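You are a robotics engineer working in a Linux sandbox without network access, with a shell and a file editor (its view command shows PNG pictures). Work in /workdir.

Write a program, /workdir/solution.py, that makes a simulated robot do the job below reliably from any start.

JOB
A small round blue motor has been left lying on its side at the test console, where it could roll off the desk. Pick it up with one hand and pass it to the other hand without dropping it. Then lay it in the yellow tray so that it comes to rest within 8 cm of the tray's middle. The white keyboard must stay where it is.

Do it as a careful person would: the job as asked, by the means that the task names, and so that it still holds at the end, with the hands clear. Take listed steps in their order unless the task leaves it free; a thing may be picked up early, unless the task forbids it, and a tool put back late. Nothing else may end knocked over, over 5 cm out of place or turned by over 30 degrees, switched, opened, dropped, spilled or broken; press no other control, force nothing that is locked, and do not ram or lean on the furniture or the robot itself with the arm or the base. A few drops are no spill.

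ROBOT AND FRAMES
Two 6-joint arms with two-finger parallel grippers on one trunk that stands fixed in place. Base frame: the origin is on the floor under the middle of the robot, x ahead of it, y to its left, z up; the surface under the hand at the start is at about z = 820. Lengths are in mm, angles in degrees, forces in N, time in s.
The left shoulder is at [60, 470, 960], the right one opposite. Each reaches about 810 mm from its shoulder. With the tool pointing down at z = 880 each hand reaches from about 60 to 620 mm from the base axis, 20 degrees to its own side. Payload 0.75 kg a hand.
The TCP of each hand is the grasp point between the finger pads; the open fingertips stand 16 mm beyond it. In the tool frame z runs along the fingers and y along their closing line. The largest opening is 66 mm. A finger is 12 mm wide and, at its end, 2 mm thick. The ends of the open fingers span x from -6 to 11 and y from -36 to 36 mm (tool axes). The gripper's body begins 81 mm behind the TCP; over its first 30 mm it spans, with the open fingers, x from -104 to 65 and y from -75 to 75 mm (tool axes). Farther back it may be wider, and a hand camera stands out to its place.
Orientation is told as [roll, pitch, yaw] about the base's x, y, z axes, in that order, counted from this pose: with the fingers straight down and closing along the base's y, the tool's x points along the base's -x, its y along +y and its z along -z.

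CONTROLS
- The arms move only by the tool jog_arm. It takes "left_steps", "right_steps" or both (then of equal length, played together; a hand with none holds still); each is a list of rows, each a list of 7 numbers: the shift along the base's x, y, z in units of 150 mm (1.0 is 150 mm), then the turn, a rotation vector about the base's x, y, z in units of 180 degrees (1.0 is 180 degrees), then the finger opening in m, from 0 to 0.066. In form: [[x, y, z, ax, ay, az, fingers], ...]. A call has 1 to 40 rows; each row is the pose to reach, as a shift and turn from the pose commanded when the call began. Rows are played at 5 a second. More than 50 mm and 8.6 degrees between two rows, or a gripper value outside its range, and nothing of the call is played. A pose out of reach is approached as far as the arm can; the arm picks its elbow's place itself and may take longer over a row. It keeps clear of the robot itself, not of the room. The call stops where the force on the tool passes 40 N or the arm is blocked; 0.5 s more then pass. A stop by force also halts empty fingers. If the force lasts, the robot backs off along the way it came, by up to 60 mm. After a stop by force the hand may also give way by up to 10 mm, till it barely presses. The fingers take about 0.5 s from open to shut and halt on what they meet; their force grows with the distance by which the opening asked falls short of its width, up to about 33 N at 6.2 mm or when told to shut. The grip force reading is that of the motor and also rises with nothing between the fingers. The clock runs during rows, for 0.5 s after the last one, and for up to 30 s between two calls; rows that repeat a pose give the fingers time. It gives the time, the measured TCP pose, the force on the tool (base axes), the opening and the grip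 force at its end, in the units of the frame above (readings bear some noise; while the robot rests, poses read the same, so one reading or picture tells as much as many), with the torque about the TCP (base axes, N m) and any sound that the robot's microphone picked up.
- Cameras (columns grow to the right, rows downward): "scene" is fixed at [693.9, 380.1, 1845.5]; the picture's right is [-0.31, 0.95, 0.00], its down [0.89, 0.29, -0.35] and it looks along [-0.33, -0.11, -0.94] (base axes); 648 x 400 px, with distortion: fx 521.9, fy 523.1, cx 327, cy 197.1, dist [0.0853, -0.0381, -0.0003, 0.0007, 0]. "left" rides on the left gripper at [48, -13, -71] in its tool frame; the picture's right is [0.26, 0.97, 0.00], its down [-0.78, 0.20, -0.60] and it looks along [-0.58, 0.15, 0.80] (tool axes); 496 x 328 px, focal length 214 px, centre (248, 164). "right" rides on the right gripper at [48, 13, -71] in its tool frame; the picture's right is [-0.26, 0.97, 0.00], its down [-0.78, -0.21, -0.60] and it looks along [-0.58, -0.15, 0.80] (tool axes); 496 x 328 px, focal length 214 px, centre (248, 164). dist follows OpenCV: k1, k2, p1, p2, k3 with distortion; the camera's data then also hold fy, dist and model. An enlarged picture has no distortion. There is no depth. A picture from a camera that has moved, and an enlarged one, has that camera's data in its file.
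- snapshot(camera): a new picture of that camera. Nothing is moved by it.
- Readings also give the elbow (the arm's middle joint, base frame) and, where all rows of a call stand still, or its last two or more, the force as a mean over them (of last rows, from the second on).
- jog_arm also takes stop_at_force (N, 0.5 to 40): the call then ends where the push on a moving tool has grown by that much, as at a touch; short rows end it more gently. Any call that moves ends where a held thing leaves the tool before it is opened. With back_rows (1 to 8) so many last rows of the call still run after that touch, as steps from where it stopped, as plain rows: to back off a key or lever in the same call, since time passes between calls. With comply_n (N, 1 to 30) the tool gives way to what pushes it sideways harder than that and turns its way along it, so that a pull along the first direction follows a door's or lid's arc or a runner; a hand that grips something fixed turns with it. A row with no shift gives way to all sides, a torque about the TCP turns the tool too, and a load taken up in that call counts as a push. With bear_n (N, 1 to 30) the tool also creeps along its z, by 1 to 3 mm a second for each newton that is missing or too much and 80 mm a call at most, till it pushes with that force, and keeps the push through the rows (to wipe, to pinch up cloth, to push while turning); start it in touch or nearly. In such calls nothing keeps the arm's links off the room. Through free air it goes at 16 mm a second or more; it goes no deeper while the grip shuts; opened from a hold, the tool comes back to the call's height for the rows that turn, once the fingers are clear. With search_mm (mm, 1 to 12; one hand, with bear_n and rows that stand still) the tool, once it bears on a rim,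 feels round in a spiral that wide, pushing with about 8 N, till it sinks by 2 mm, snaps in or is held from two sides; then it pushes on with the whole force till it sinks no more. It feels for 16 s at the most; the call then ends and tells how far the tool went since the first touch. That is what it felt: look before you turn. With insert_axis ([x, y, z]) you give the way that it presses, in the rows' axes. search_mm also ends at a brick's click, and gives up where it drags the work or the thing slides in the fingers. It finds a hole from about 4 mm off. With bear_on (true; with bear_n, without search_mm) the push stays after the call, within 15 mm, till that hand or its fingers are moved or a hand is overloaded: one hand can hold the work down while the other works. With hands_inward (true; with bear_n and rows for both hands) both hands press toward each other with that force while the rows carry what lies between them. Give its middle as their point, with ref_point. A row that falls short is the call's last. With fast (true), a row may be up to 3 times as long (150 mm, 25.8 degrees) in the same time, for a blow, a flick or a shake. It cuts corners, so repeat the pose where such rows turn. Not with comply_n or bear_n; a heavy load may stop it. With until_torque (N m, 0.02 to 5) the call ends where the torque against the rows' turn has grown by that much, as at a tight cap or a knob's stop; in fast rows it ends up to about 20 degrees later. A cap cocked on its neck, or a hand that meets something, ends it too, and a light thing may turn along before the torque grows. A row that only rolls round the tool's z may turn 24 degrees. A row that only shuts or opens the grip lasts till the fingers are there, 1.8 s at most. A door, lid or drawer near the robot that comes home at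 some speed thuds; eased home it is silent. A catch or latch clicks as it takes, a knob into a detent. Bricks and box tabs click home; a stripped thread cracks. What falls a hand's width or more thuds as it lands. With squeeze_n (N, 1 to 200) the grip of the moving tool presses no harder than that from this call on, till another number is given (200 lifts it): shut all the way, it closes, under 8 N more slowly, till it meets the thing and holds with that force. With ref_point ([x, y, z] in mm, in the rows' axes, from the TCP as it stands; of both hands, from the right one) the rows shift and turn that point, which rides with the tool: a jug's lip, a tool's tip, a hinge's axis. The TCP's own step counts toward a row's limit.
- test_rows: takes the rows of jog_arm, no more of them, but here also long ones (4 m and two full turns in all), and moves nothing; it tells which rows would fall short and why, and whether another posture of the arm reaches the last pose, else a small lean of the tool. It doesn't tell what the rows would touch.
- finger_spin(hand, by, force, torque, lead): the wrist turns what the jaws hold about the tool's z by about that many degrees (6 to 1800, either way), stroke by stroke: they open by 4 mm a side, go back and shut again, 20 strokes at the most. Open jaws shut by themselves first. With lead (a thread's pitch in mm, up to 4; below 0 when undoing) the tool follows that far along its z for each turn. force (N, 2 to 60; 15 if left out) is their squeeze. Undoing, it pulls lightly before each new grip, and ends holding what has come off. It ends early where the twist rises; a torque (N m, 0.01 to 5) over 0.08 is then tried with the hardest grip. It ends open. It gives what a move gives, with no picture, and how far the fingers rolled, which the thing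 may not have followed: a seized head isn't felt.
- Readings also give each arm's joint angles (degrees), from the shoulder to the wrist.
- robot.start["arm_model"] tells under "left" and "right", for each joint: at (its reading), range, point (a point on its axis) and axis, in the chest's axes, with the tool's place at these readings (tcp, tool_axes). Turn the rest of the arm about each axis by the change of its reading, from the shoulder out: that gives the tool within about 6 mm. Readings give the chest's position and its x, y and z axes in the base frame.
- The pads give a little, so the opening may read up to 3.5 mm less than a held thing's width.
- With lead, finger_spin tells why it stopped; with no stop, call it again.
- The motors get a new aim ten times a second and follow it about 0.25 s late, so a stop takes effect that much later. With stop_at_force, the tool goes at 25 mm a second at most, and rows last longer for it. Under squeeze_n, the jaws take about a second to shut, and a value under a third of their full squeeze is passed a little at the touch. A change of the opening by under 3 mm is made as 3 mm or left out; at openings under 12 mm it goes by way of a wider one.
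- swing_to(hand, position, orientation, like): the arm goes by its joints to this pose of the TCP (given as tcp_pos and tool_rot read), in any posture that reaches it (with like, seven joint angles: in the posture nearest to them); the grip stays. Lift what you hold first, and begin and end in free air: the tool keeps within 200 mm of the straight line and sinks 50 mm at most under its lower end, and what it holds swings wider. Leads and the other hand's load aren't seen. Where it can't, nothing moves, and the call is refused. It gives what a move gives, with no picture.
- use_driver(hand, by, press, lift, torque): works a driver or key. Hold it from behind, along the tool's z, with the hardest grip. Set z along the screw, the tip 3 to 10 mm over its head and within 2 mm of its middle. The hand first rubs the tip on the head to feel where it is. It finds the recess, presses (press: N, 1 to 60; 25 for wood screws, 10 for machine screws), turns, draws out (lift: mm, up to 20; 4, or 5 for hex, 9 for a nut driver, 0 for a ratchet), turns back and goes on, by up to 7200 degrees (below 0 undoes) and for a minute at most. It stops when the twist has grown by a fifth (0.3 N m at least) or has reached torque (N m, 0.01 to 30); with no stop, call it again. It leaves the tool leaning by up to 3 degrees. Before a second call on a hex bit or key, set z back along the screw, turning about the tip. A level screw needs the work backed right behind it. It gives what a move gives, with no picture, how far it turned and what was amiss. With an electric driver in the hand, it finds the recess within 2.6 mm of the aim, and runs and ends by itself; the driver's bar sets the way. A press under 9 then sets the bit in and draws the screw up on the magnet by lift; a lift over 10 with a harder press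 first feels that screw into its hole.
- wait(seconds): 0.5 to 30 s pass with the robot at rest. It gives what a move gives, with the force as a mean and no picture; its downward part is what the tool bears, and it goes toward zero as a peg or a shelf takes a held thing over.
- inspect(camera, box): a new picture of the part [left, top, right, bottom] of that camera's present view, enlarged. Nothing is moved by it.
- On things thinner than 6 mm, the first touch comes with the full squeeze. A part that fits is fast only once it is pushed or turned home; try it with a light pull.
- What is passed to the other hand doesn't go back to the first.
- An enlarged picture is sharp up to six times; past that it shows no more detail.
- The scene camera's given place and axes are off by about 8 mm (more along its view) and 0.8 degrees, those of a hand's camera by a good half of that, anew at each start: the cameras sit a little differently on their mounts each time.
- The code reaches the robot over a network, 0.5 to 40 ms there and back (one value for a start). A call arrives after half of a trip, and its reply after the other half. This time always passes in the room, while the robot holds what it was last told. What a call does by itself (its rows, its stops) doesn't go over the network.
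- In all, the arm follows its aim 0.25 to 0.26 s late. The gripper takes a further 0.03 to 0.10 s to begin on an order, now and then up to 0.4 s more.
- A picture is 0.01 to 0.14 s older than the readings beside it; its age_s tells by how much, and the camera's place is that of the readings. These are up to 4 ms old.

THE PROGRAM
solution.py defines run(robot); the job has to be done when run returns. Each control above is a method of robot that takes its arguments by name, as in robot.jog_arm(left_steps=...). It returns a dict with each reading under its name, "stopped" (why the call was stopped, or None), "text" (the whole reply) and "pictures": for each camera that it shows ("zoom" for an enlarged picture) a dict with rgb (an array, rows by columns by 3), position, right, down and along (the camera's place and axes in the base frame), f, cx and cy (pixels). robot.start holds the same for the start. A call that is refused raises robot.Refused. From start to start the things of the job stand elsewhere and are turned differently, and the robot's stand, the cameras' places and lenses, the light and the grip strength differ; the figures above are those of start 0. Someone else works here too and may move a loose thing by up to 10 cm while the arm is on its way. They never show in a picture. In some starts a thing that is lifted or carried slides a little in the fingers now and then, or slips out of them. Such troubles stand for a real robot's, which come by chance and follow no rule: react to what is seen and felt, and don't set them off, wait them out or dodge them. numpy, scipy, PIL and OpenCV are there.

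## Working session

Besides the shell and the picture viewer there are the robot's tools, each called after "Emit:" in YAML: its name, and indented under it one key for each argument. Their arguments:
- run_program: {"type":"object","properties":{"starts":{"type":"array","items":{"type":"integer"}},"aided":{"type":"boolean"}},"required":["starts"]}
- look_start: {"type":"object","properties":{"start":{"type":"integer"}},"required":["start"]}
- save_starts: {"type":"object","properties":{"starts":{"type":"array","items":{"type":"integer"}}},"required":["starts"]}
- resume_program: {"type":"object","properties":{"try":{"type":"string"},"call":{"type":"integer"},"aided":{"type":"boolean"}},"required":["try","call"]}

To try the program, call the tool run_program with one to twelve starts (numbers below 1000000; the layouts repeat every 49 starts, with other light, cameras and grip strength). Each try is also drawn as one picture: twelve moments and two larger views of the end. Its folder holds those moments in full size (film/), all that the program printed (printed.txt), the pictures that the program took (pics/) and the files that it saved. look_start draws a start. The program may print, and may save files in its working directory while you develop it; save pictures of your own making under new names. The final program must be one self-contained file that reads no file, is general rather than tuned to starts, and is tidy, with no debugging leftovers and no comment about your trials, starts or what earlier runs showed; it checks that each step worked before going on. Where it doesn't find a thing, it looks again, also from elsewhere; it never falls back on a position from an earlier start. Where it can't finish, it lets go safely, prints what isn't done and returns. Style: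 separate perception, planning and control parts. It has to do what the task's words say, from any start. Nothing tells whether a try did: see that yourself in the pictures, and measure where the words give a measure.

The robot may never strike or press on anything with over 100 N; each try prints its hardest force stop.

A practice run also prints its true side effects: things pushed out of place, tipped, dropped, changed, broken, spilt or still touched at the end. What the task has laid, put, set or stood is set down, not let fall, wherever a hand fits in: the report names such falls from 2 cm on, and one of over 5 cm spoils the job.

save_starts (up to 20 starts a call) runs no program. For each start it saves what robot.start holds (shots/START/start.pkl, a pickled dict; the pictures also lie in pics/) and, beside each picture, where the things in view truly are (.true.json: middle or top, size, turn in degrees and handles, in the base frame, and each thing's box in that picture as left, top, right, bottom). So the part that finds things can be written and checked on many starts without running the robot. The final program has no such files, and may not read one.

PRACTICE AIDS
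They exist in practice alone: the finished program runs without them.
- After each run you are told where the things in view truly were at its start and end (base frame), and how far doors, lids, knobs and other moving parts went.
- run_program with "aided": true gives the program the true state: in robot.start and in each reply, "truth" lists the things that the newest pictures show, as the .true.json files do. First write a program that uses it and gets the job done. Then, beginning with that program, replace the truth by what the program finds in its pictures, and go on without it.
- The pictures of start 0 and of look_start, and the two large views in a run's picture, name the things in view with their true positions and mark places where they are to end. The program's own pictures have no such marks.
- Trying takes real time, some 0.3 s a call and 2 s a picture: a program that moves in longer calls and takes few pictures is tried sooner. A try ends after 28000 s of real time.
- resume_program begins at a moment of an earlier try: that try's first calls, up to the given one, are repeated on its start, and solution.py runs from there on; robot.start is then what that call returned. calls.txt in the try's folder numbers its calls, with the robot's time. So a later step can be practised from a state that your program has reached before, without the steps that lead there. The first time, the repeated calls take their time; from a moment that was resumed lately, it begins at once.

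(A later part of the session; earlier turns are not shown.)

Emit:
run_program:
  starts: [0]
  aided: true

```text
start 0: the program ran to its end; ended at 102 s after 61 calls; force stops 0; side effects: none; picture: runs/011_start0/film.png
truly, at the start (base frame, mm): small motor middle [614.0, 184.0, 863.0], turned -90.0 degrees; hold tray middle [487.0, -38.0, 840.0], turned 16.0 degrees; keyboard middle [635.0, 330.0, 833.0], turned -94.0 degrees; mouse middle [475.0, 620.0, 836.0], turned -90.0 degrees; crimping pliers middle [498.0, -303.0, 828.0], turned 82.0 degrees; blue pliers handle middle [476.0, -327.0, 828.0], turned to 0.0 degrees (shut 0.0, open 16.0); signal lead middle [721.0, -321.0, 851.0]
truly, at the end (base frame, mm): small motor middle [488.0, -36.0, 847.0], turned -166.0 degrees; hold tray middle [487.0, -38.0, 840.0], turned 16.0 degrees; keyboard middle [635.0, 330.0, 833.0], turned -94.0 degrees; blue pliers handle middle [476.0, -327.0, 828.0], turned to 0.0 degrees (shut 0.0, open 16.0); crimping pliers middle [498.0, -303.0, 828.0], turned 82.0 degrees; mouse middle [475.0, 620.0, 836.0], turned -90.0 degrees; enter key middle [613.0, 273.0, 841.0], slid to -0.0 (shut 0.0, open 4.0)
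truly, parts that move: blue pliers handle turns from 0 (shut) to 16 (open) degrees: 0 at the start, 0 to 0 on the way, 0 at the end; enter key slides from 0 (shut) to 4 (open) mm: -0 at the start, -0 to -0 on the way, -0 at the end; faster button slides from 0 (shut) to 4 (open) mm: -0 at the start, -0 to -0 on the way, -0 at the end; slower button slides from 0 (shut) to 4 (open) mm: -0 at the start, -0 to -0 on the way, -0 at the end; console enable switch turns from 0 (shut) to 90 (open) degrees: 90 at the start, 90 to 90 on the way, 90 at the end; console emergency stop slides from 0 (shut) to 8 (open) mm: 0 at the start, 0 to 0 on the way, 0 at the end; stop button slides from 0 (shut) to 4 (open) mm: -0 at the start, -0 to -0 on the way, -0 at the end
The motor lies 2 mm from the tray's middle.
```

```bash
cd /workdir; ls runs; nproc
```

```text
004_start0
005_start2
006_start18
006_start4
007_start33
007_start35
007_start7
008_start0
008_start11
008_start21
008_start31
009_start0
010_start0
011_start0
2
```

```bash
cd /workdir && cat runs/011_start0/notes.txt | cut -c1-200
```

```text
  camera_shift -> ([-1.8,7.8,1.] 0.80131006)
  camera_shift -> ([4.2,0.5,-5.8] 0.8331764)
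CLEAR_HANDS
SURVEY
  #1 pic s scene small [614.,184.,863.] y-90.0 t3 hold  [487.,-38.,840.] y16.0 t0
  find_tray -> B([487.8,-34.6,820.] yaw15.6 up[0.,0.])
  find_keyboard -> B([638.3,333.2,820.] yaw85.7 up[0.,0.])
  find_lying_motor -> M([615.3,194.2,853.6] yaw-89.2 tilt-0.9)
PICK_UP M([616.1,196.,863.] yaw-89.2 tilt-0.9)
  plan_pick -> (G(e1 a25 s4 d-1.0 w65 sp18.0) 3.32)
  plan_pick -> None
 travel left P([604.7,232.9,960.5] z[0.8,-4.1,-9.1]) DB([487.8,-34.6,820.] yaw15.6 up[0.,0.]) 12
  #2 t9.0 l n33 [605.1,233.5,957.7] [-5.1,24.5,88.9] F[26.3,-6.9,5.6] w65.9 g0.0 el45.3 
     err [0.4,0.6,-2.8] dq [-0.1  -0.35  1.26  0.2  -1.16 -0.25] bias [-0.29  1.11] band [1.18 0.44] v 30.0
  #3 pic s left small [614.,184.,863.] y-90.0 t3 hold  [487.,-38.,840.] y16.0 t0
  camera_shift -> ([-2.,7.5,1.] 0.7560115)
  find_motor_near -> M([612.1,192.8,864.6] yaw-89.9 tilt0.5)
  plan_pick -> (G(e1 a25 s4 d-0.9 w65 sp18.0) 3.05)
CLOSE_IN left G(e1 a25 s4 d-0.9 w65 sp18.0) M([612.1,192.8,864.6] yaw-89.9 tilt0.5) 45.00
  #4 t12.3 l n12 [609.7,233.4,905.] [-4.,25.4,88.1] F[22.,-6.6,2.8] w65.9 g0.1 el49.1 
     err [0.1,-1.,0.2] dq [ 0.11  0.17 -0.39 -0.09  0.21 -0.12] bias [-0.15  0.81] band [1.17 0.5 ] v 10.0
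  #5 pic s left small [614.,184.,863.] y-90.0 t3 hold  [487.,-38.,840.] y16.0 t0
  camera_shift -> ([-2.2,7.2,0.8] 0.7589976)
  find_motor_near -> M([612.5,192.6,864.] yaw-89.5 tilt0.3)
  #6 t13.6 l n1 [609.5,233.2,904.3] [-4.,25.5,88.1] F[21.3,-6.,1.9] w65.9 g0.0 el49.2 
CLOSE_IN left G(e1 a25 s4 d-0.9 w65 sp18.0) M([612.5,192.6,864.] yaw-89.5 tilt0.3) 0
  #7 t16.5 l n11 [613.8,214.6,867.9] [-4.3,25.5,88.7] F[7.4,-2.,-1.1] w65.9 g0.1 el48.7 
     err [1.5,-0.2,4.2] dq [-0.04 -0.17 -0.43  0.03  0.19  0.07] bias [-0.23  0.61] band [1.18 0.36] v 10.0
  #8 t18.0 l n5 [610.3,215.5,861.8] [-3.4,25.2,88.9] F[-10.,1.4,-1.5] w65.9 g0.0 el49.8 
     err [-2.,0.7,-1.9] dq [-0.01 -0.05  0.4   0.    0.17 -0.11] bias [-0.24  0.74] band [1.18 0.26] v 10.0
  #9 t19.5 l n5 [611.4,215.,864.1] [-3.7,25.4,88.8] F[-19.4,6.5,-4.3] w65.9 g0.0 el49.4 
     err [-0.9,0.2,0.4] dq [-0.03 -0.11  0.15  0.12  0.17 -0.12] bias [-0.24  0.79] band [1.18 0.3 ] v 10.0
  #10 pic s left small [614.,184.,863.] y-90.0 t3 hold  [487.,-38.,840.] y16.0 t0
  find_motor_near -> M([612.9,191.9,864.2] yaw-90.2 tilt0.3)
 grasp left M([612.9,191.9,864.2] yaw-90.2 tilt0.3)
  #11 t20.9 l n1 [612.5,214.9,863.3] [-4.1,25.4,88.6] F[21.8,-7.4,0.6] w49.0 g0.0 el49.5 
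  #12 t21.9 l n1 [612.3,215.2,863.2] [-4.,25.4,88.7] F[15.3,-4.2,1.4] w43.0 g9.5 el49.5 
  #13 t22.6 l n1 [612.3,215.2,863.2] [-4.,25.4,88.7] F[14.8,-5.,-0.1] w42.7 g32.0 el49.6 
  #14 t25.9 l n14 [608.2,218.4,915.3] [-3.2,25.,89.1] F[-8.8,2.1,-8.3] w42.7 g32.5 el45.1 
     err [-0.9,2.2,-9.] dq [-0.12  0.46  0.72 -0.14 -0.32 -0.21] bias [0.02 1.12] band [1.37 0.39] v 10.0
PASS_OVER left right
  #15 pic s left small [609.,187.,915.] y-90.0 t3 hold  [487.,-38.,840.] y16.0 t0
  find_motor_near -> M([607.8,195.2,916.5] yaw-89.0 tilt-1.0)
  held M([21.5,0.6,8.8] yaw-0.5 tilt26.0) drift [-3.2,-4.2,1.2]
  plan_lay -> (P([483.1,-35.9,848.2] z[4.8,1.3,-8.7]) 0.00)
  plan_lay -> (P([488.7,-34.1,852.6] z[5.7,1.2,-8.1]) 0.77)
  plan_taker_grasp -> G(e-1 a30 s0 d2.0 w66 sp18.0)
  plan_pass -> (P([503.5,-26.8,925.6] z[-0.3,-7.9,-6.1]) G(e-1 a30 s90 d2.0 w66 sp18.0))
 travel left P([503.5,-26.8,925.6] z[-0.3,-7.9,-6.1]) DB([487.8,-34.6,820.] yaw15.6 up[0.,0.]) 10
  #16 t31.5 l n23 [503.1,-27.1,926.9] [-50.3,16.7,10.4] F[-5.5,3.1,-6.5] w42.7 g31.7 el49.7 
     err [-0.4,-0.3,1.3] dq [-0.03  0.32 -0.92 -0.31  0.88 -0.12] bias [0.21 0.53] band [1.34 0.42] v 30.0
  #17 pic s left small [477.,-42.,926.] y-150.0 t47 hold  [487.,-38.,840.] y16.0 t0
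  find_motor_near -> M([483.1,-38.2,927.2] yaw-149.3 tilt-0.6)
  held M([20.8,-0.1,9.4] yaw-0.4 tilt26.5) drift [-3.2,-4.2,1.2]
 travel right P([459.3,-124.4,986.] z[1.2,8.,-5.9]) DB([487.8,-34.6,820.] yaw15.6 up[0.,0.]) 12
  #18 t36.4 r n21 [459.8,-125.1,981.7] [50.,-20.7,8.3] F[6.6,2.7,0.3] w65.9 g0.1 el96.9 
     err [0.5,-0.7,-4.3] dq [-0.02  0.38  0.02 -0.36 -0.12 -0.07] bias [0.24 0.01] band [1.08 0.42] v 30.0
  #19 pic s right small [478.,-42.,927.] y-150.0 t47 hold  [487.,-38.,840.] y16.0 t0
  camera_shift -> ([4.2,0.5,-3.8] 0.6701404)
  find_motor_near -> M([476.6,-36.3,926.] yaw-142.7 tilt1.7)
CLOSE_IN right G(e-1 a30 s90 d2.0 w66 sp18.0) M([476.6,-36.3,926.] yaw-142.7 tilt1.7) 55.00
  #20 t41.2 r n18 [463.8,-86.6,959.7] [49.7,-18.5,14.9] F[2.5,2.1,-0.8] w65.9 g0.0 el87.0 
     err [-1.3,1.2,0.2] dq [ 0.23 -0.07 -0.02 -0.29 -0.07  0.37] bias [ 0.19 -0.  ] band [1.1  0.42] v 10.0
  #21 pic s right small [478.,-42.,928.] y-150.0 t47 hold  [487.,-38.,840.] y16.0 t0
  camera_shift -> ([4.2,0.8,-4.] 0.62416905)
  find_motor_near -> M([478.3,-36.5,927.1] yaw-142.5 tilt1.8)
  #22 pic s left small [478.,-42.,928.] y-150.0 t47 hold  [487.,-38.,840.] y16.0 t0
  find_motor_near -> M([483.8,-38.1,929.3] yaw-149.3 tilt-0.5)
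  held M([20.8,-0.2,9.2] yaw-0.6 tilt26.4) drift [-3.2,-4.2,1.2]
  plan_take -> G(e-1 a30 s90 d2.0 w66 sp16)
CLOSE_IN right G(e-1 a30 s90 d2.0 w66 sp16) M([478.3,-36.5,927.1] yaw-142.5 tilt1.8) 0
  #23 t45.1 r n13 [469.6,-43.5,927.] [50.,-18.4,14.7] F[-3.4,-0.6,-2.2] w65.9 g0.1 el80.9 
     err [1.,-0.2,0.] dq [-0.08  0.06 -0.07  0.12 -0.06  0.15] bias [ 0.22 -0.04] band [1.09 0.41] v 10.0
  #24 pic s right small [478.,-42.,928.] y-150.0 t47 hold  [487.,-38.,840.] y16.0 t0
  find_motor_near -> M([481.2,-38.1,926.2] yaw-147.9 tilt2.4)
 grasp right M([481.2,-38.1,926.2] yaw-147.9 tilt2.4)
  #25 t46.3 r n1 [469.6,-43.8,926.8] [49.9,-18.6,14.9] F[6.8,2.8,-0.6] w49.1 g0.2 el80.9 
  #26 t47.2 r n1 [469.7,-44.6,926.2] [49.6,-18.6,14.9] F[6.2,3.,0.4] w44.3 g16.4 el80.9 
  #27 t47.9 r n1 [469.7,-44.5,926.3] [49.7,-18.6,14.9] F[-3.2,-3.,0.3] w44.0 g31.9 el80.9 
 release left
  #28 t49.1 l n1 [504.6,-26.9,930.3] [-50.4,16.8,10.5] F[-8.6,5.5,-4.6] w43.0 g11.3 el49.3 
  #29 t50.4 l n1 [504.3,-27.1,931.2] [-50.6,16.9,10.4] F[-10.1,6.5,-4.] w47.0 g0.0 el49.2 
  #30 t51.1 l n1 [504.6,-27.2,931.6] [-50.7,16.7,10.4] F[5.7,-3.9,-1.4] w54.1 g0.2 el49.2 
  #31 t54.2 l n13 [508.7,43.7,989.5] [-51.2,16.7,10.2] F[3.8,-2.,-1.2] w54.1 g0.0 el61.0 
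     err [0.6,-0.6,3.3] dq [-0.07 -0.02 -0.35  0.37  0.18 -0.07] bias [0.2  0.31] band [1.34 0.43] v 20.0
LAY_DOWN right
 travel left P([330.,400.,1060.] z[0.,0.,-10.]) DB([487.8,-34.6,820.] yaw15.6 up[0.,0.]) 25
  #32 t59.7 l n25 [329.9,400.7,1062.8] [-0.1,-0.5,0.6] F[1.7,0.5,2.3] w54.1 g0.1 el106.0 
     err [-0.1,0.7,2.8] dq [-0.11 -0.39 -0.17 -0.03  0.05  0.49] bias [-0.08  0.18] band [1.33 0.43] v 30.0
  #33 pic s right small [478.,-41.,929.] y-151.0 t47 hold  [487.,-38.,840.] y16.0 t0
  find_motor_near -> M([480.7,-38.5,929.1] yaw-149.9 tilt0.2)
  held M([-12.8,0.8,2.5] yaw4.1 tilt-23.5) drift [-5.9,-4.2,-2.3]
  plan_lay -> (P([478.4,-40.6,845.] z[3.7,1.,-9.3]) 0.33)
 travel right P([478.4,-40.6,907.] z[3.7,1.,-9.3]) DB([487.8,-34.6,820.] yaw15.6 up[0.,0.]) 4
  #34 t64.2 r n18 [477.2,-41.4,906.6] [0.,-21.6,15.3] F[0.2,0.2,0.2] w43.8 g31.4 el59.8 
     err [-1.2,-0.8,-0.4] dq [-0.11  0.03 -0.15  0.6   0.55 -0.44] bias [ 0.25 -0.15] band [1.09 0.41] v 30.0
  #35 pic s right small [483.,-33.,910.] y-167.0 t91 hold  [487.,-38.,840.] y16.0 t0
  find_motor_near -> M([489.7,-36.4,909.4] yaw-166.5 tilt4.5)
  held M([-13.5,1.5,2.3] yaw2.0 tilt-26.1) drift [-5.9,-4.2,-2.3]
  #36 pic s scene small [483.,-33.,910.] y-167.0 t91 hold  [487.,-38.,840.] y16.0 t0
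  find_tray -> B([489.,-33.9,820.] yaw15.5 up[0.,0.])
  #37 pic i scene small [483.,-33.,910.] y-167.0 t91 hold  [487.,-38.,840.] y16.0 t0
  find_motor_near -> M([495.1,-26.4,916.7] yaw-166.4 tilt5.8)
  lined DB([484.6,-41.9,817.7] yaw15.5 up[0.,0.]) drift [-4.4,-7.9,-2.3]
  plan_lay -> (P([480.7,-44.3,844.6] z[4.,0.7,-9.1]) 0.76)
 travel right P([480.7,-44.3,889.6] z[4.,0.7,-9.1]) DB([489.,-33.9,820.] yaw15.5 up[0.,0.]) 4
  #38 t68.0 r n6 [479.4,-43.3,890.] [-0.1,-23.9,10.2] F[1.4,3.3,0.1] w43.8 g31.4 el62.5 
     err [-1.3,1.,0.4] dq [ 0.16  0.13 -0.38  0.09  0.52  0.11] bias [ 0.3  -0.32] band [1.09 0.45] v 30.0
  #39 pic s right small [484.,-35.,893.] y-172.0 t91 hold  [487.,-38.,840.] y16.0 t0
  find_motor_near -> M([492.3,-39.3,892.7] yaw-172.1 tilt3.2)
  held M([-13.4,1.7,2.9] yaw2.5 tilt-27.0) drift [-4.4,-7.9,-2.3]
  #40 pic s scene small [485.,-34.,894.] y-172.0 t91 hold  [487.,-38.,840.] y16.0 t0
  find_tray -> B([489.1,-33.8,820.] yaw15.5 up[0.,0.])
  #41 pic i scene small [485.,-34.,893.] y-172.0 t91 hold  [487.,-38.,840.] y16.0 t0
  find_motor_near -> M([497.1,-29.1,900.9] yaw-171.3 tilt4.8)
  lined DB([485.5,-41.5,817.7] yaw15.5 up[0.,0.]) drift [-3.6,-7.6,-2.3]
  plan_lay -> (P([481.9,-44.5,844.8] z[4.1,1.3,-9.]) 0.57)
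 touch_down right P([481.9,-44.5,844.8] z[4.1,1.3,-9.])
  #42 t73.0 r n13 [483.2,-45.5,858.4] [0.3,-25.3,17.2] F[4.2,4.5,-0.2] w43.8 g30.8 el68.9 
     err [1.3,-1.,-0.4] dq [-0.24 -0.    0.07  0.28 -0.22  0.01] bias [ 0.3  -0.27] band [1.09 0.44] v 10.0
  #43 t73.8 r n1 [482.9,-46.,854.1] [0.2,-25.2,17.2] F[-0.6,0.2,1.3] w43.8 g31.1 el69.1 
  #44 t74.5 r n1 [482.7,-46.1,852.1] [0.2,-25.2,17.2] F[2.6,3.3,1.8] w43.8 g31.4 el69.3 
  #45 t75.2 r n1 [482.6,-46.,847.4] [0.2,-25.,17.2] F[-0.4,0.3,2.2] w43.8 g31.6 el69.3 
  #46 t75.9 r n1 [483.,-45.4,846.5] [0.3,-25.2,17.1] F[1.,1.9,3.6] w43.8 g31.5 el69.3 
  #47 t76.6 r n1 [483.7,-44.8,846.] [0.4,-25.4,17.] F[0.2,0.9,4.6] w43.8 g31.1 el69.4 
  #48 t77.3 r n1 [483.4,-44.8,844.8] [0.5,-25.5,17.1] F[2.7,2.6,4.6] w43.8 g31.6 el69.7 
  #49 t78.1 r n1 [483.3,-45.8,844.3] [0.3,-25.4,17.] F[-8.1,-9.6,-0.3] w43.7 g31.2 el69.7 
 release right
  #50 t78.8 r n1 [483.3,-45.9,844.5] [0.1,-25.5,17.3] F[3.1,2.,0.6] w44.0 g11.0 el69.7 
  #51 t80.0 r n1 [483.,-45.3,844.7] [0.3,-25.4,17.] F[-5.7,-5.9,-3.5] w48.0 g0.1 el69.6 
  #52 t80.9 r n1 [483.9,-44.9,845.3] [0.2,-25.8,17.3] F[5.9,6.9,-0.8] w54.1 g0.0 el69.6 
CLEAR_HANDS
  #53 t81.8 l n1 [329.8,400.1,1061.9] [-0.3,-0.4,0.6] F[1.5,-0.1,1.3] w65.9 g0.0 el106.1 
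 travel left P([330.,400.,1060.] z[0.,0.,-10.]) DB([489.1,-33.8,820.] yaw15.5 up[0.,0.]) 25
  #54 t83.3 l n5 [330.9,398.9,1056.4] [0.1,0.8,-0.1] F[5.1,-1.8,0.7] w65.9 g0.1 el106.1 
     err [0.9,-1.1,-3.6] dq [ 0.1   0.76 -0.02  0.1   0.06 -0.01] bias [0.25 0.18] band [1.24 0.43] v 30.0
  #55 t86.1 r n11 [464.6,-50.6,882.7] [-0.2,-25.9,17.6] F[6.2,6.5,-1.7] w54.1 g0.1 el73.5 
     err [-0.6,0.2,-3.3] dq [ 0.18  0.24  0.26 -0.56 -0.32  0.37] bias [ 0.44 -0.11] band [1.19 0.41] v 10.0
  #56 t87.4 r n1 [464.2,-51.2,882.8] [-0.4,-25.7,17.6] F[0.,-0.6,-0.3] w65.9 g0.0 el73.5 
  #57 t90.9 r n15 [463.,-51.8,1041.5] [-0.6,-25.5,17.8] F[4.8,6.4,2.9] w65.9 g0.1 el50.2 
     err [-1.2,-0.6,1.5] dq [ 0.06 -0.07 -0.22  0.01  0.53 -0.2 ] bias [ 0.42 -0.19] band [1.2  0.39] v 30.0
 travel right P([330.,-400.,1060.] z[0.,0.,-10.]) DB([489.1,-33.8,820.] yaw15.5 up[0.,0.]) 25
  #58 t97.5 r n30 [327.9,-399.7,1060.9] [-0.1,-0.7,0.] F[0.5,0.,3.1] w65.9 g0.0 el106.8 
     err [-2.1,0.3,0.9] dq [ 0.37 -0.8   0.57 -0.28 -0.42  0.37] bias [-0.12  0.2 ] band [1.17 0.38] v 30.0
SURVEY
  #59 pic s scene small [488.,-36.,847.] y-166.0 t90 hold  [487.,-38.,840.] y16.0 t0
  find_tray -> B([488.3,-34.5,820.] yaw15.6 up[0.,0.])
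  find_keyboard -> B([638.3,332.7,820.] yaw85.7 up[0.,0.])
  find_lying_motor -> M([499.8,-28.8,854.5] yaw-166.2 tilt0.0)
SURVEY
  #61 pic s scene small [488.,-36.,847.] y-166.0 t90 hold  [487.,-38.,840.] y16.0 t0
  find_tray -> B([488.3,-34.5,820.] yaw15.5 up[0.,0.])
  find_keyboard -> B([638.3,333.,820.] yaw85.7 up[0.,0.])
  find_lying_motor -> M([499.8,-28.8,854.5] yaw-166.2 tilt0.0)
PRINT The motor lies 2 mm from the tray's middle.
```

View /workdir/runs/011_start0/film.png

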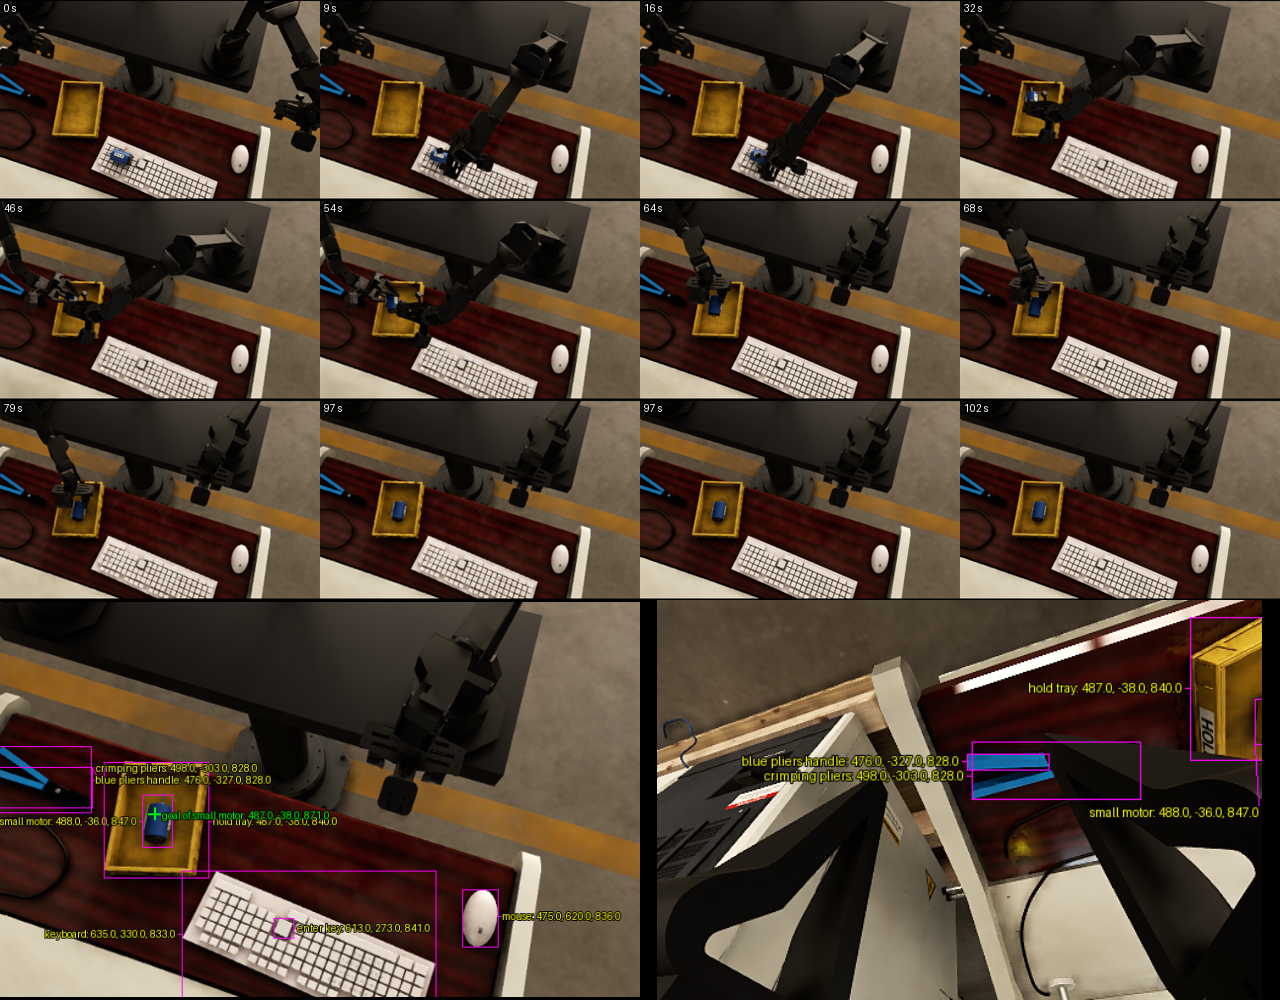

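Emit:
run_program:
  starts: [1,2,4,5,10,33]
  aided: true

```text
start 1: the program ran to its end; ended at 110 s after 70 calls; force stops 0; side effects: none; picture: runs/012_start1/film.png
truly, at the start (base frame, mm): small motor middle [605.0, 284.0, 863.0], turned -90.0 degrees; hold tray middle [552.0, 40.0, 840.0], turned 18.0 degrees; keyboard middle [626.0, 430.0, 833.0], turned -94.0 degrees; blue pliers handle middle [467.0, -227.0, 828.0], turned to 0.0 degrees (shut 0.0, open 16.0); crimping pliers middle [489.0, -203.0, 828.0], turned 82.0 degrees; mouse middle [466.0, 720.0, 836.0], turned -90.0 degrees; signal lead middle [721.0, -221.0, 851.0]
truly, at the end (base frame, mm): small motor middle [529.0, 39.0, 847.0], turned -124.0 degrees; hold tray middle [552.0, 40.0, 840.0], turned 18.0 degrees; keyboard middle [626.0, 430.0, 833.0], turned -94.0 degrees; blue pliers handle middle [467.0, -227.0, 828.0], turned to 0.0 degrees (shut 0.0, open 16.0); crimping pliers middle [489.0, -203.0, 828.0], turned 82.0 degrees; enter key middle [604.0, 373.0, 841.0], slid to -0.0 (shut 0.0, open 4.0); mouse middle [466.0, 720.0, 836.0], turned -90.0 degrees
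truly, parts that move: blue pliers handle turns from 0 (shut) to 16 (open) degrees: 0 at the start, 0 to 0 on the way, 0 at the end; enter key slides from 0 (shut) to 4 (open) mm: -0 at the start, -0 to -0 on the way, -0 at the end; console emergency stop slides from 0 (shut) to 8 (open) mm: 0 at the start, 0 to 0 on the way, 0 at the end; stop button slides from 0 (shut) to 4 (open) mm: -0 at the start, -0 to -0 on the way, -0 at the end; start button slides from 0 (shut) to 4 (open) mm: -0 at the start, -0 to -0 on the way, -0 at the end; faster button slides from 0 (shut) to 4 (open) mm: -0 at the start, -0 to -0 on the way, -0 at the end; slower button slides from 0 (shut) to 4 (open) mm: -0 at the start, -0 to -0 on the way, -0 at the end; console enable switch turns from 0 (shut) to 90 (open) degrees: 90 at the start, 90 to 90 on the way, 90 at the end
The motor lies 19 mm from the tray's middle.

start 2: the program ran to its end; ended at 239 s after 194 calls; force stops 10, the hardest at 40 N; side effects: motor is still touched; motor does not stay where it was left; picture: runs/012_start2/film.png
truly, at the start (base frame, mm): small motor middle [549.0, 234.0, 863.0], turned -90.0 degrees; hold tray middle [571.0, -11.0, 840.0], turned -16.0 degrees; keyboard middle [570.0, 380.0, 833.0], turned -94.0 degrees; mouse middle [410.0, 670.0, 836.0], turned -90.0 degrees; crimping pliers middle [433.0, -253.0, 828.0], turned 82.0 degrees; blue pliers handle middle [411.0, -277.0, 828.0], turned to 0.0 degrees (shut 0.0, open 16.0)
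truly, at the end (base frame, mm): small motor middle [574.0, -2.0, 856.0], turned -143.0 degrees; hold tray middle [571.0, -11.0, 840.0], turned -16.0 degrees; keyboard middle [570.0, 380.0, 833.0], turned -94.0 degrees; signal lead middle [671.0, -271.0, 851.0]; crimping pliers middle [433.0, -253.0, 828.0], turned 82.0 degrees; enter key middle [548.0, 323.0, 841.0], slid to -0.0 (shut 0.0, open 4.0); blue pliers handle middle [411.0, -277.0, 828.0], turned to 0.0 degrees (shut 0.0, open 16.0); mouse middle [410.0, 670.0, 836.0], turned -90.0 degrees; console emergency stop middle [804.0, 285.0, 915.0], slid to 0.0 (shut 0.0, open 8.0); stop button middle [814.0, 350.0, 896.0], slid to -0.0 (shut 0.0, open 4.0)
truly, parts that move: blue pliers handle turns from 0 (shut) to 16 (open) degrees: 0 at the start, 0 to 0 on the way, 0 at the end; enter key slides from 0 (shut) to 4 (open) mm: -0 at the start, -0 to -0 on the way, -0 at the end; console emergency stop slides from 0 (shut) to 8 (open) mm: 0 at the start, 0 to 0 on the way, 0 at the end; stop button slides from 0 (shut) to 4 (open) mm: -0 at the start, -0 to -0 on the way, -0 at the end; start button slides from 0 (shut) to 4 (open) mm: -0 at the start, -0 to -0 on the way, -0 at the end; faster button slides from 0 (shut) to 4 (open) mm: -0 at the start, -0 to -0 on the way, -0 at the end; slower button slides from 0 (shut) to 4 (open) mm: -0 at the start, -0 to -0 on the way, -0 at the end; console enable switch turns from 0 (shut) to 90 (open) degrees: 90 at the start, 90 to 90 on the way, 90 at the end
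Trouble: the motor does not come to bear on anything.
Trouble: jog_arm was refused: row 1 steps farther than a row can; nothing moved.
STOP 74 stopped in row 6 (right hand): the force on the tool passed its limit at 40 N (the readings are from after the stop); the commanded pose is now the me
STOP 75 stopped in row 6 (right hand): the force on the tool passed its limit at 40 N (the readings are from after the stop); the commanded pose is now the me
Trouble: the motor does not come to bear on anything.
STOP 102 stopped in row 6 (right hand): the force on the tool passed its limit at 40 N (the readings are from after the stop); the commanded pose is now the me
STOP 103 stopped in row 6 (right hand): the force on the tool passed its limit at 40 N (the readings are from after the stop); the commanded pose is now the me
Trouble: the motor does not come to bear on anything.
STOP 132 stopped in row 6 (right hand): the force on the tool passed its limit at 40 N (the readings are from after the stop); the commanded pose is now the me
STOP 133 stopped in row 7 (right hand): the force on the tool passed its limit at 40 N (the readings are from after the stop); the commanded pose is now the me
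STOP 141 stopped in row 4 (right hand): the force on the tool passed its limit at 40 N (the readings are from after the stop); the commanded pose is now the me
Trouble: the motor does not come to bear on anything.
STOP 166 stopped in row 4 (right hand): the force on the tool passed its limit at 40 N (the readings are from after the stop); the commanded pose is now the me
STOP 167 stopped in row 5 (right hand): the force on the tool passed its limit at 40 N (the readings are from after the stop); the commanded pose is now the me
STOP 179 stopped in row 5 (right hand): the force on the tool passed its limit at 40 N (the readings are from after the stop); the commanded pose is now the me
Trouble: the motor does not come to bear on anything.

start 4: the program ran to its end; ended at 109 s after 69 calls; force stops 0; side effects: none; picture: runs/012_start4/film.png
truly, at the start (base frame, mm): small motor middle [649.0, 184.0, 863.0], turned -90.0 degrees; hold tray middle [570.0, -62.0, 840.0], turned 176.0 degrees; keyboard middle [670.0, 330.0, 833.0], turned -94.0 degrees; mouse middle [510.0, 620.0, 836.0], turned -90.0 degrees; blue pliers handle middle [511.0, -327.0, 828.0], turned to 0.0 degrees (shut 0.0, open 16.0); crimping pliers middle [533.0, -303.0, 828.0], turned 82.0 degrees
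truly, at the end (base frame, mm): small motor middle [569.0, -56.0, 847.0], turned -165.0 degrees; hold tray middle [570.0, -62.0, 840.0], turned 176.0 degrees; keyboard middle [670.0, 330.0, 833.0], turned -94.0 degrees; blue pliers handle middle [511.0, -327.0, 828.0], turned to 0.0 degrees (shut 0.0, open 16.0); crimping pliers middle [533.0, -303.0, 828.0], turned 82.0 degrees; mouse middle [510.0, 620.0, 836.0], turned -90.0 degrees; enter key middle [648.0, 273.0, 841.0], slid to -0.0 (shut 0.0, open 4.0)
truly, parts that move: blue pliers handle turns from 0 (shut) to 16 (open) degrees: 0 at the start, 0 to 0 on the way, 0 at the end; enter key slides from 0 (shut) to 4 (open) mm: -0 at the start, -0 to -0 on the way, -0 at the end; console emergency stop slides from 0 (shut) to 8 (open) mm: 0 at the start, 0 to 0 on the way, 0 at the end
The motor lies 6 mm from the tray's middle.

start 5: the program ran to its end; ended at 131 s after 75 calls; force stops 2, the hardest at 40 N; side effects: none; picture: runs/012_start5/film.png
truly, at the start (base frame, mm): small motor middle [601.0, 234.0, 863.0], turned -90.0 degrees; hold tray middle [581.0, -13.0, 840.0], turned 10.0 degrees; keyboard middle [622.0, 380.0, 833.0], turned -94.0 degrees; mouse middle [462.0, 670.0, 836.0], turned -90.0 degrees; blue pliers handle middle [463.0, -277.0, 828.0], turned to 0.0 degrees (shut 0.0, open 16.0); crimping pliers middle [485.0, -253.0, 828.0], turned 82.0 degrees
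truly, at the end (base frame, mm): small motor middle [581.0, -5.0, 847.0], turned -138.0 degrees; hold tray middle [581.0, -13.0, 840.0], turned 10.0 degrees; keyboard middle [622.0, 380.0, 833.0], turned -94.0 degrees; blue pliers handle middle [463.0, -277.0, 828.0], turned to 0.0 degrees (shut 0.0, open 16.0); crimping pliers middle [485.0, -253.0, 828.0], turned 82.0 degrees; enter key middle [600.0, 323.0, 841.0], slid to -0.0 (shut 0.0, open 4.0); mouse middle [462.0, 670.0, 836.0], turned -90.0 degrees
truly, parts that move: blue pliers handle turns from 0 (shut) to 16 (open) degrees: 0 at the start, 0 to 0 on the way, 0 at the end; enter key slides from 0 (shut) to 4 (open) mm: -0 at the start, -0 to -0 on the way, -0 at the end; console emergency stop slides from 0 (shut) to 8 (open) mm: 0 at the start, 0 to 0 on the way, 0 at the end; slower button slides from 0 (shut) to 4 (open) mm: -0 at the start, -0 to -0 on the way, -0 at the end
STOP 39 stopped in row 5 (right hand): the force on the tool passed its limit at 40 N (the readings are from after the stop); the commanded pose is now the me
STOP 40 stopped in row 10 (right hand): the force on the tool passed its limit at 40 N (the readings are from after the stop); the commanded pose is now the m
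The motor lies 9 mm from the tray's middle.

start 10: the program ran to its end; ended at 121 s after 74 calls; force stops 1, the hardest at 40 N; side effects: none; picture: runs/012_start10/film.png
truly, at the start (base frame, mm): small motor middle [638.0, 284.0, 863.0], turned -90.0 degrees; hold tray middle [552.0, 58.0, 840.0], turned 13.0 degrees; keyboard middle [659.0, 430.0, 833.0], turned -94.0 degrees; blue pliers handle middle [500.0, -227.0, 828.0], turned to 0.0 degrees (shut 0.0, open 16.0); crimping pliers middle [522.0, -203.0, 828.0], turned 82.0 degrees; mouse middle [499.0, 720.0, 836.0], turned -90.0 degrees
truly, at the end (base frame, mm): small motor middle [541.0, 51.0, 847.0], turned -123.0 degrees; hold tray middle [552.0, 58.0, 840.0], turned 13.0 degrees; keyboard middle [659.0, 430.0, 833.0], turned -94.0 degrees; blue pliers handle middle [500.0, -227.0, 828.0], turned to 0.0 degrees (shut 0.0, open 16.0); crimping pliers middle [522.0, -203.0, 828.0], turned 82.0 degrees; enter key middle [637.0, 373.0, 841.0], slid to -0.0 (shut 0.0, open 4.0); mouse middle [499.0, 720.0, 836.0], turned -90.0 degrees
truly, parts that move: blue pliers handle turns from 0 (shut) to 16 (open) degrees: 0 at the start, 0 to 0 on the way, 0 at the end; enter key slides from 0 (shut) to 4 (open) mm: -0 at the start, -0 to -0 on the way, -0 at the end; start button slides from 0 (shut) to 4 (open) mm: -0 at the start, -0 to -0 on the way, -0 at the end; faster button slides from 0 (shut) to 4 (open) mm: -0 at the start, -0 to -0 on the way, -0 at the end; slower button slides from 0 (shut) to 4 (open) mm: -0 at the start, -0 to -0 on the way, -0 at the end
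STOP 18 stopped in row 3 (left hand): the force on the tool passed its limit at 40 N (the readings are from after the stop); the commanded pose is now the mea
The motor lies 13 mm from the tray's middle.

start 33: the program ran to its end; ended at 105 s after 59 calls; force stops 0; side effects: none; picture: runs/012_start33/film.png
truly, at the start (base frame, mm): small motor middle [702.0, 184.0, 863.0], turned -90.0 degrees; hold tray middle [534.0, -22.0, 840.0], turned -1.0 degrees; keyboard middle [723.0, 330.0, 833.0], turned -94.0 degrees; mouse middle [563.0, 620.0, 836.0], turned -90.0 degrees; blue pliers handle middle [564.0, -327.0, 828.0], turned to 0.0 degrees (shut 0.0, open 16.0); crimping pliers middle [586.0, -303.0, 828.0], turned 82.0 degrees
truly, at the end (base frame, mm): small motor middle [532.0, -22.0, 847.0], turned -166.0 degrees; hold tray middle [534.0, -22.0, 840.0], turned -1.0 degrees; keyboard middle [723.0, 330.0, 833.0], turned -94.0 degrees; blue pliers handle middle [564.0, -327.0, 828.0], turned to 0.0 degrees (shut 0.0, open 16.0); crimping pliers middle [586.0, -303.0, 828.0], turned 82.0 degrees; mouse middle [563.0, 620.0, 836.0], turned -90.0 degrees; enter key middle [701.0, 273.0, 841.0], slid to -0.0 (shut 0.0, open 4.0)
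truly, parts that move: blue pliers handle turns from 0 (shut) to 16 (open) degrees: 0 at the start, 0 to 0 on the way, 0 at the end; enter key slides from 0 (shut) to 4 (open) mm: -0 at the start, -0 to -0 on the way, -0 at the end; console emergency stop slides from 0 (shut) to 8 (open) mm: 0 at the start, 0 to 0 on the way, 0 at the end
The motor lies 0 mm from the tray's middle.
```

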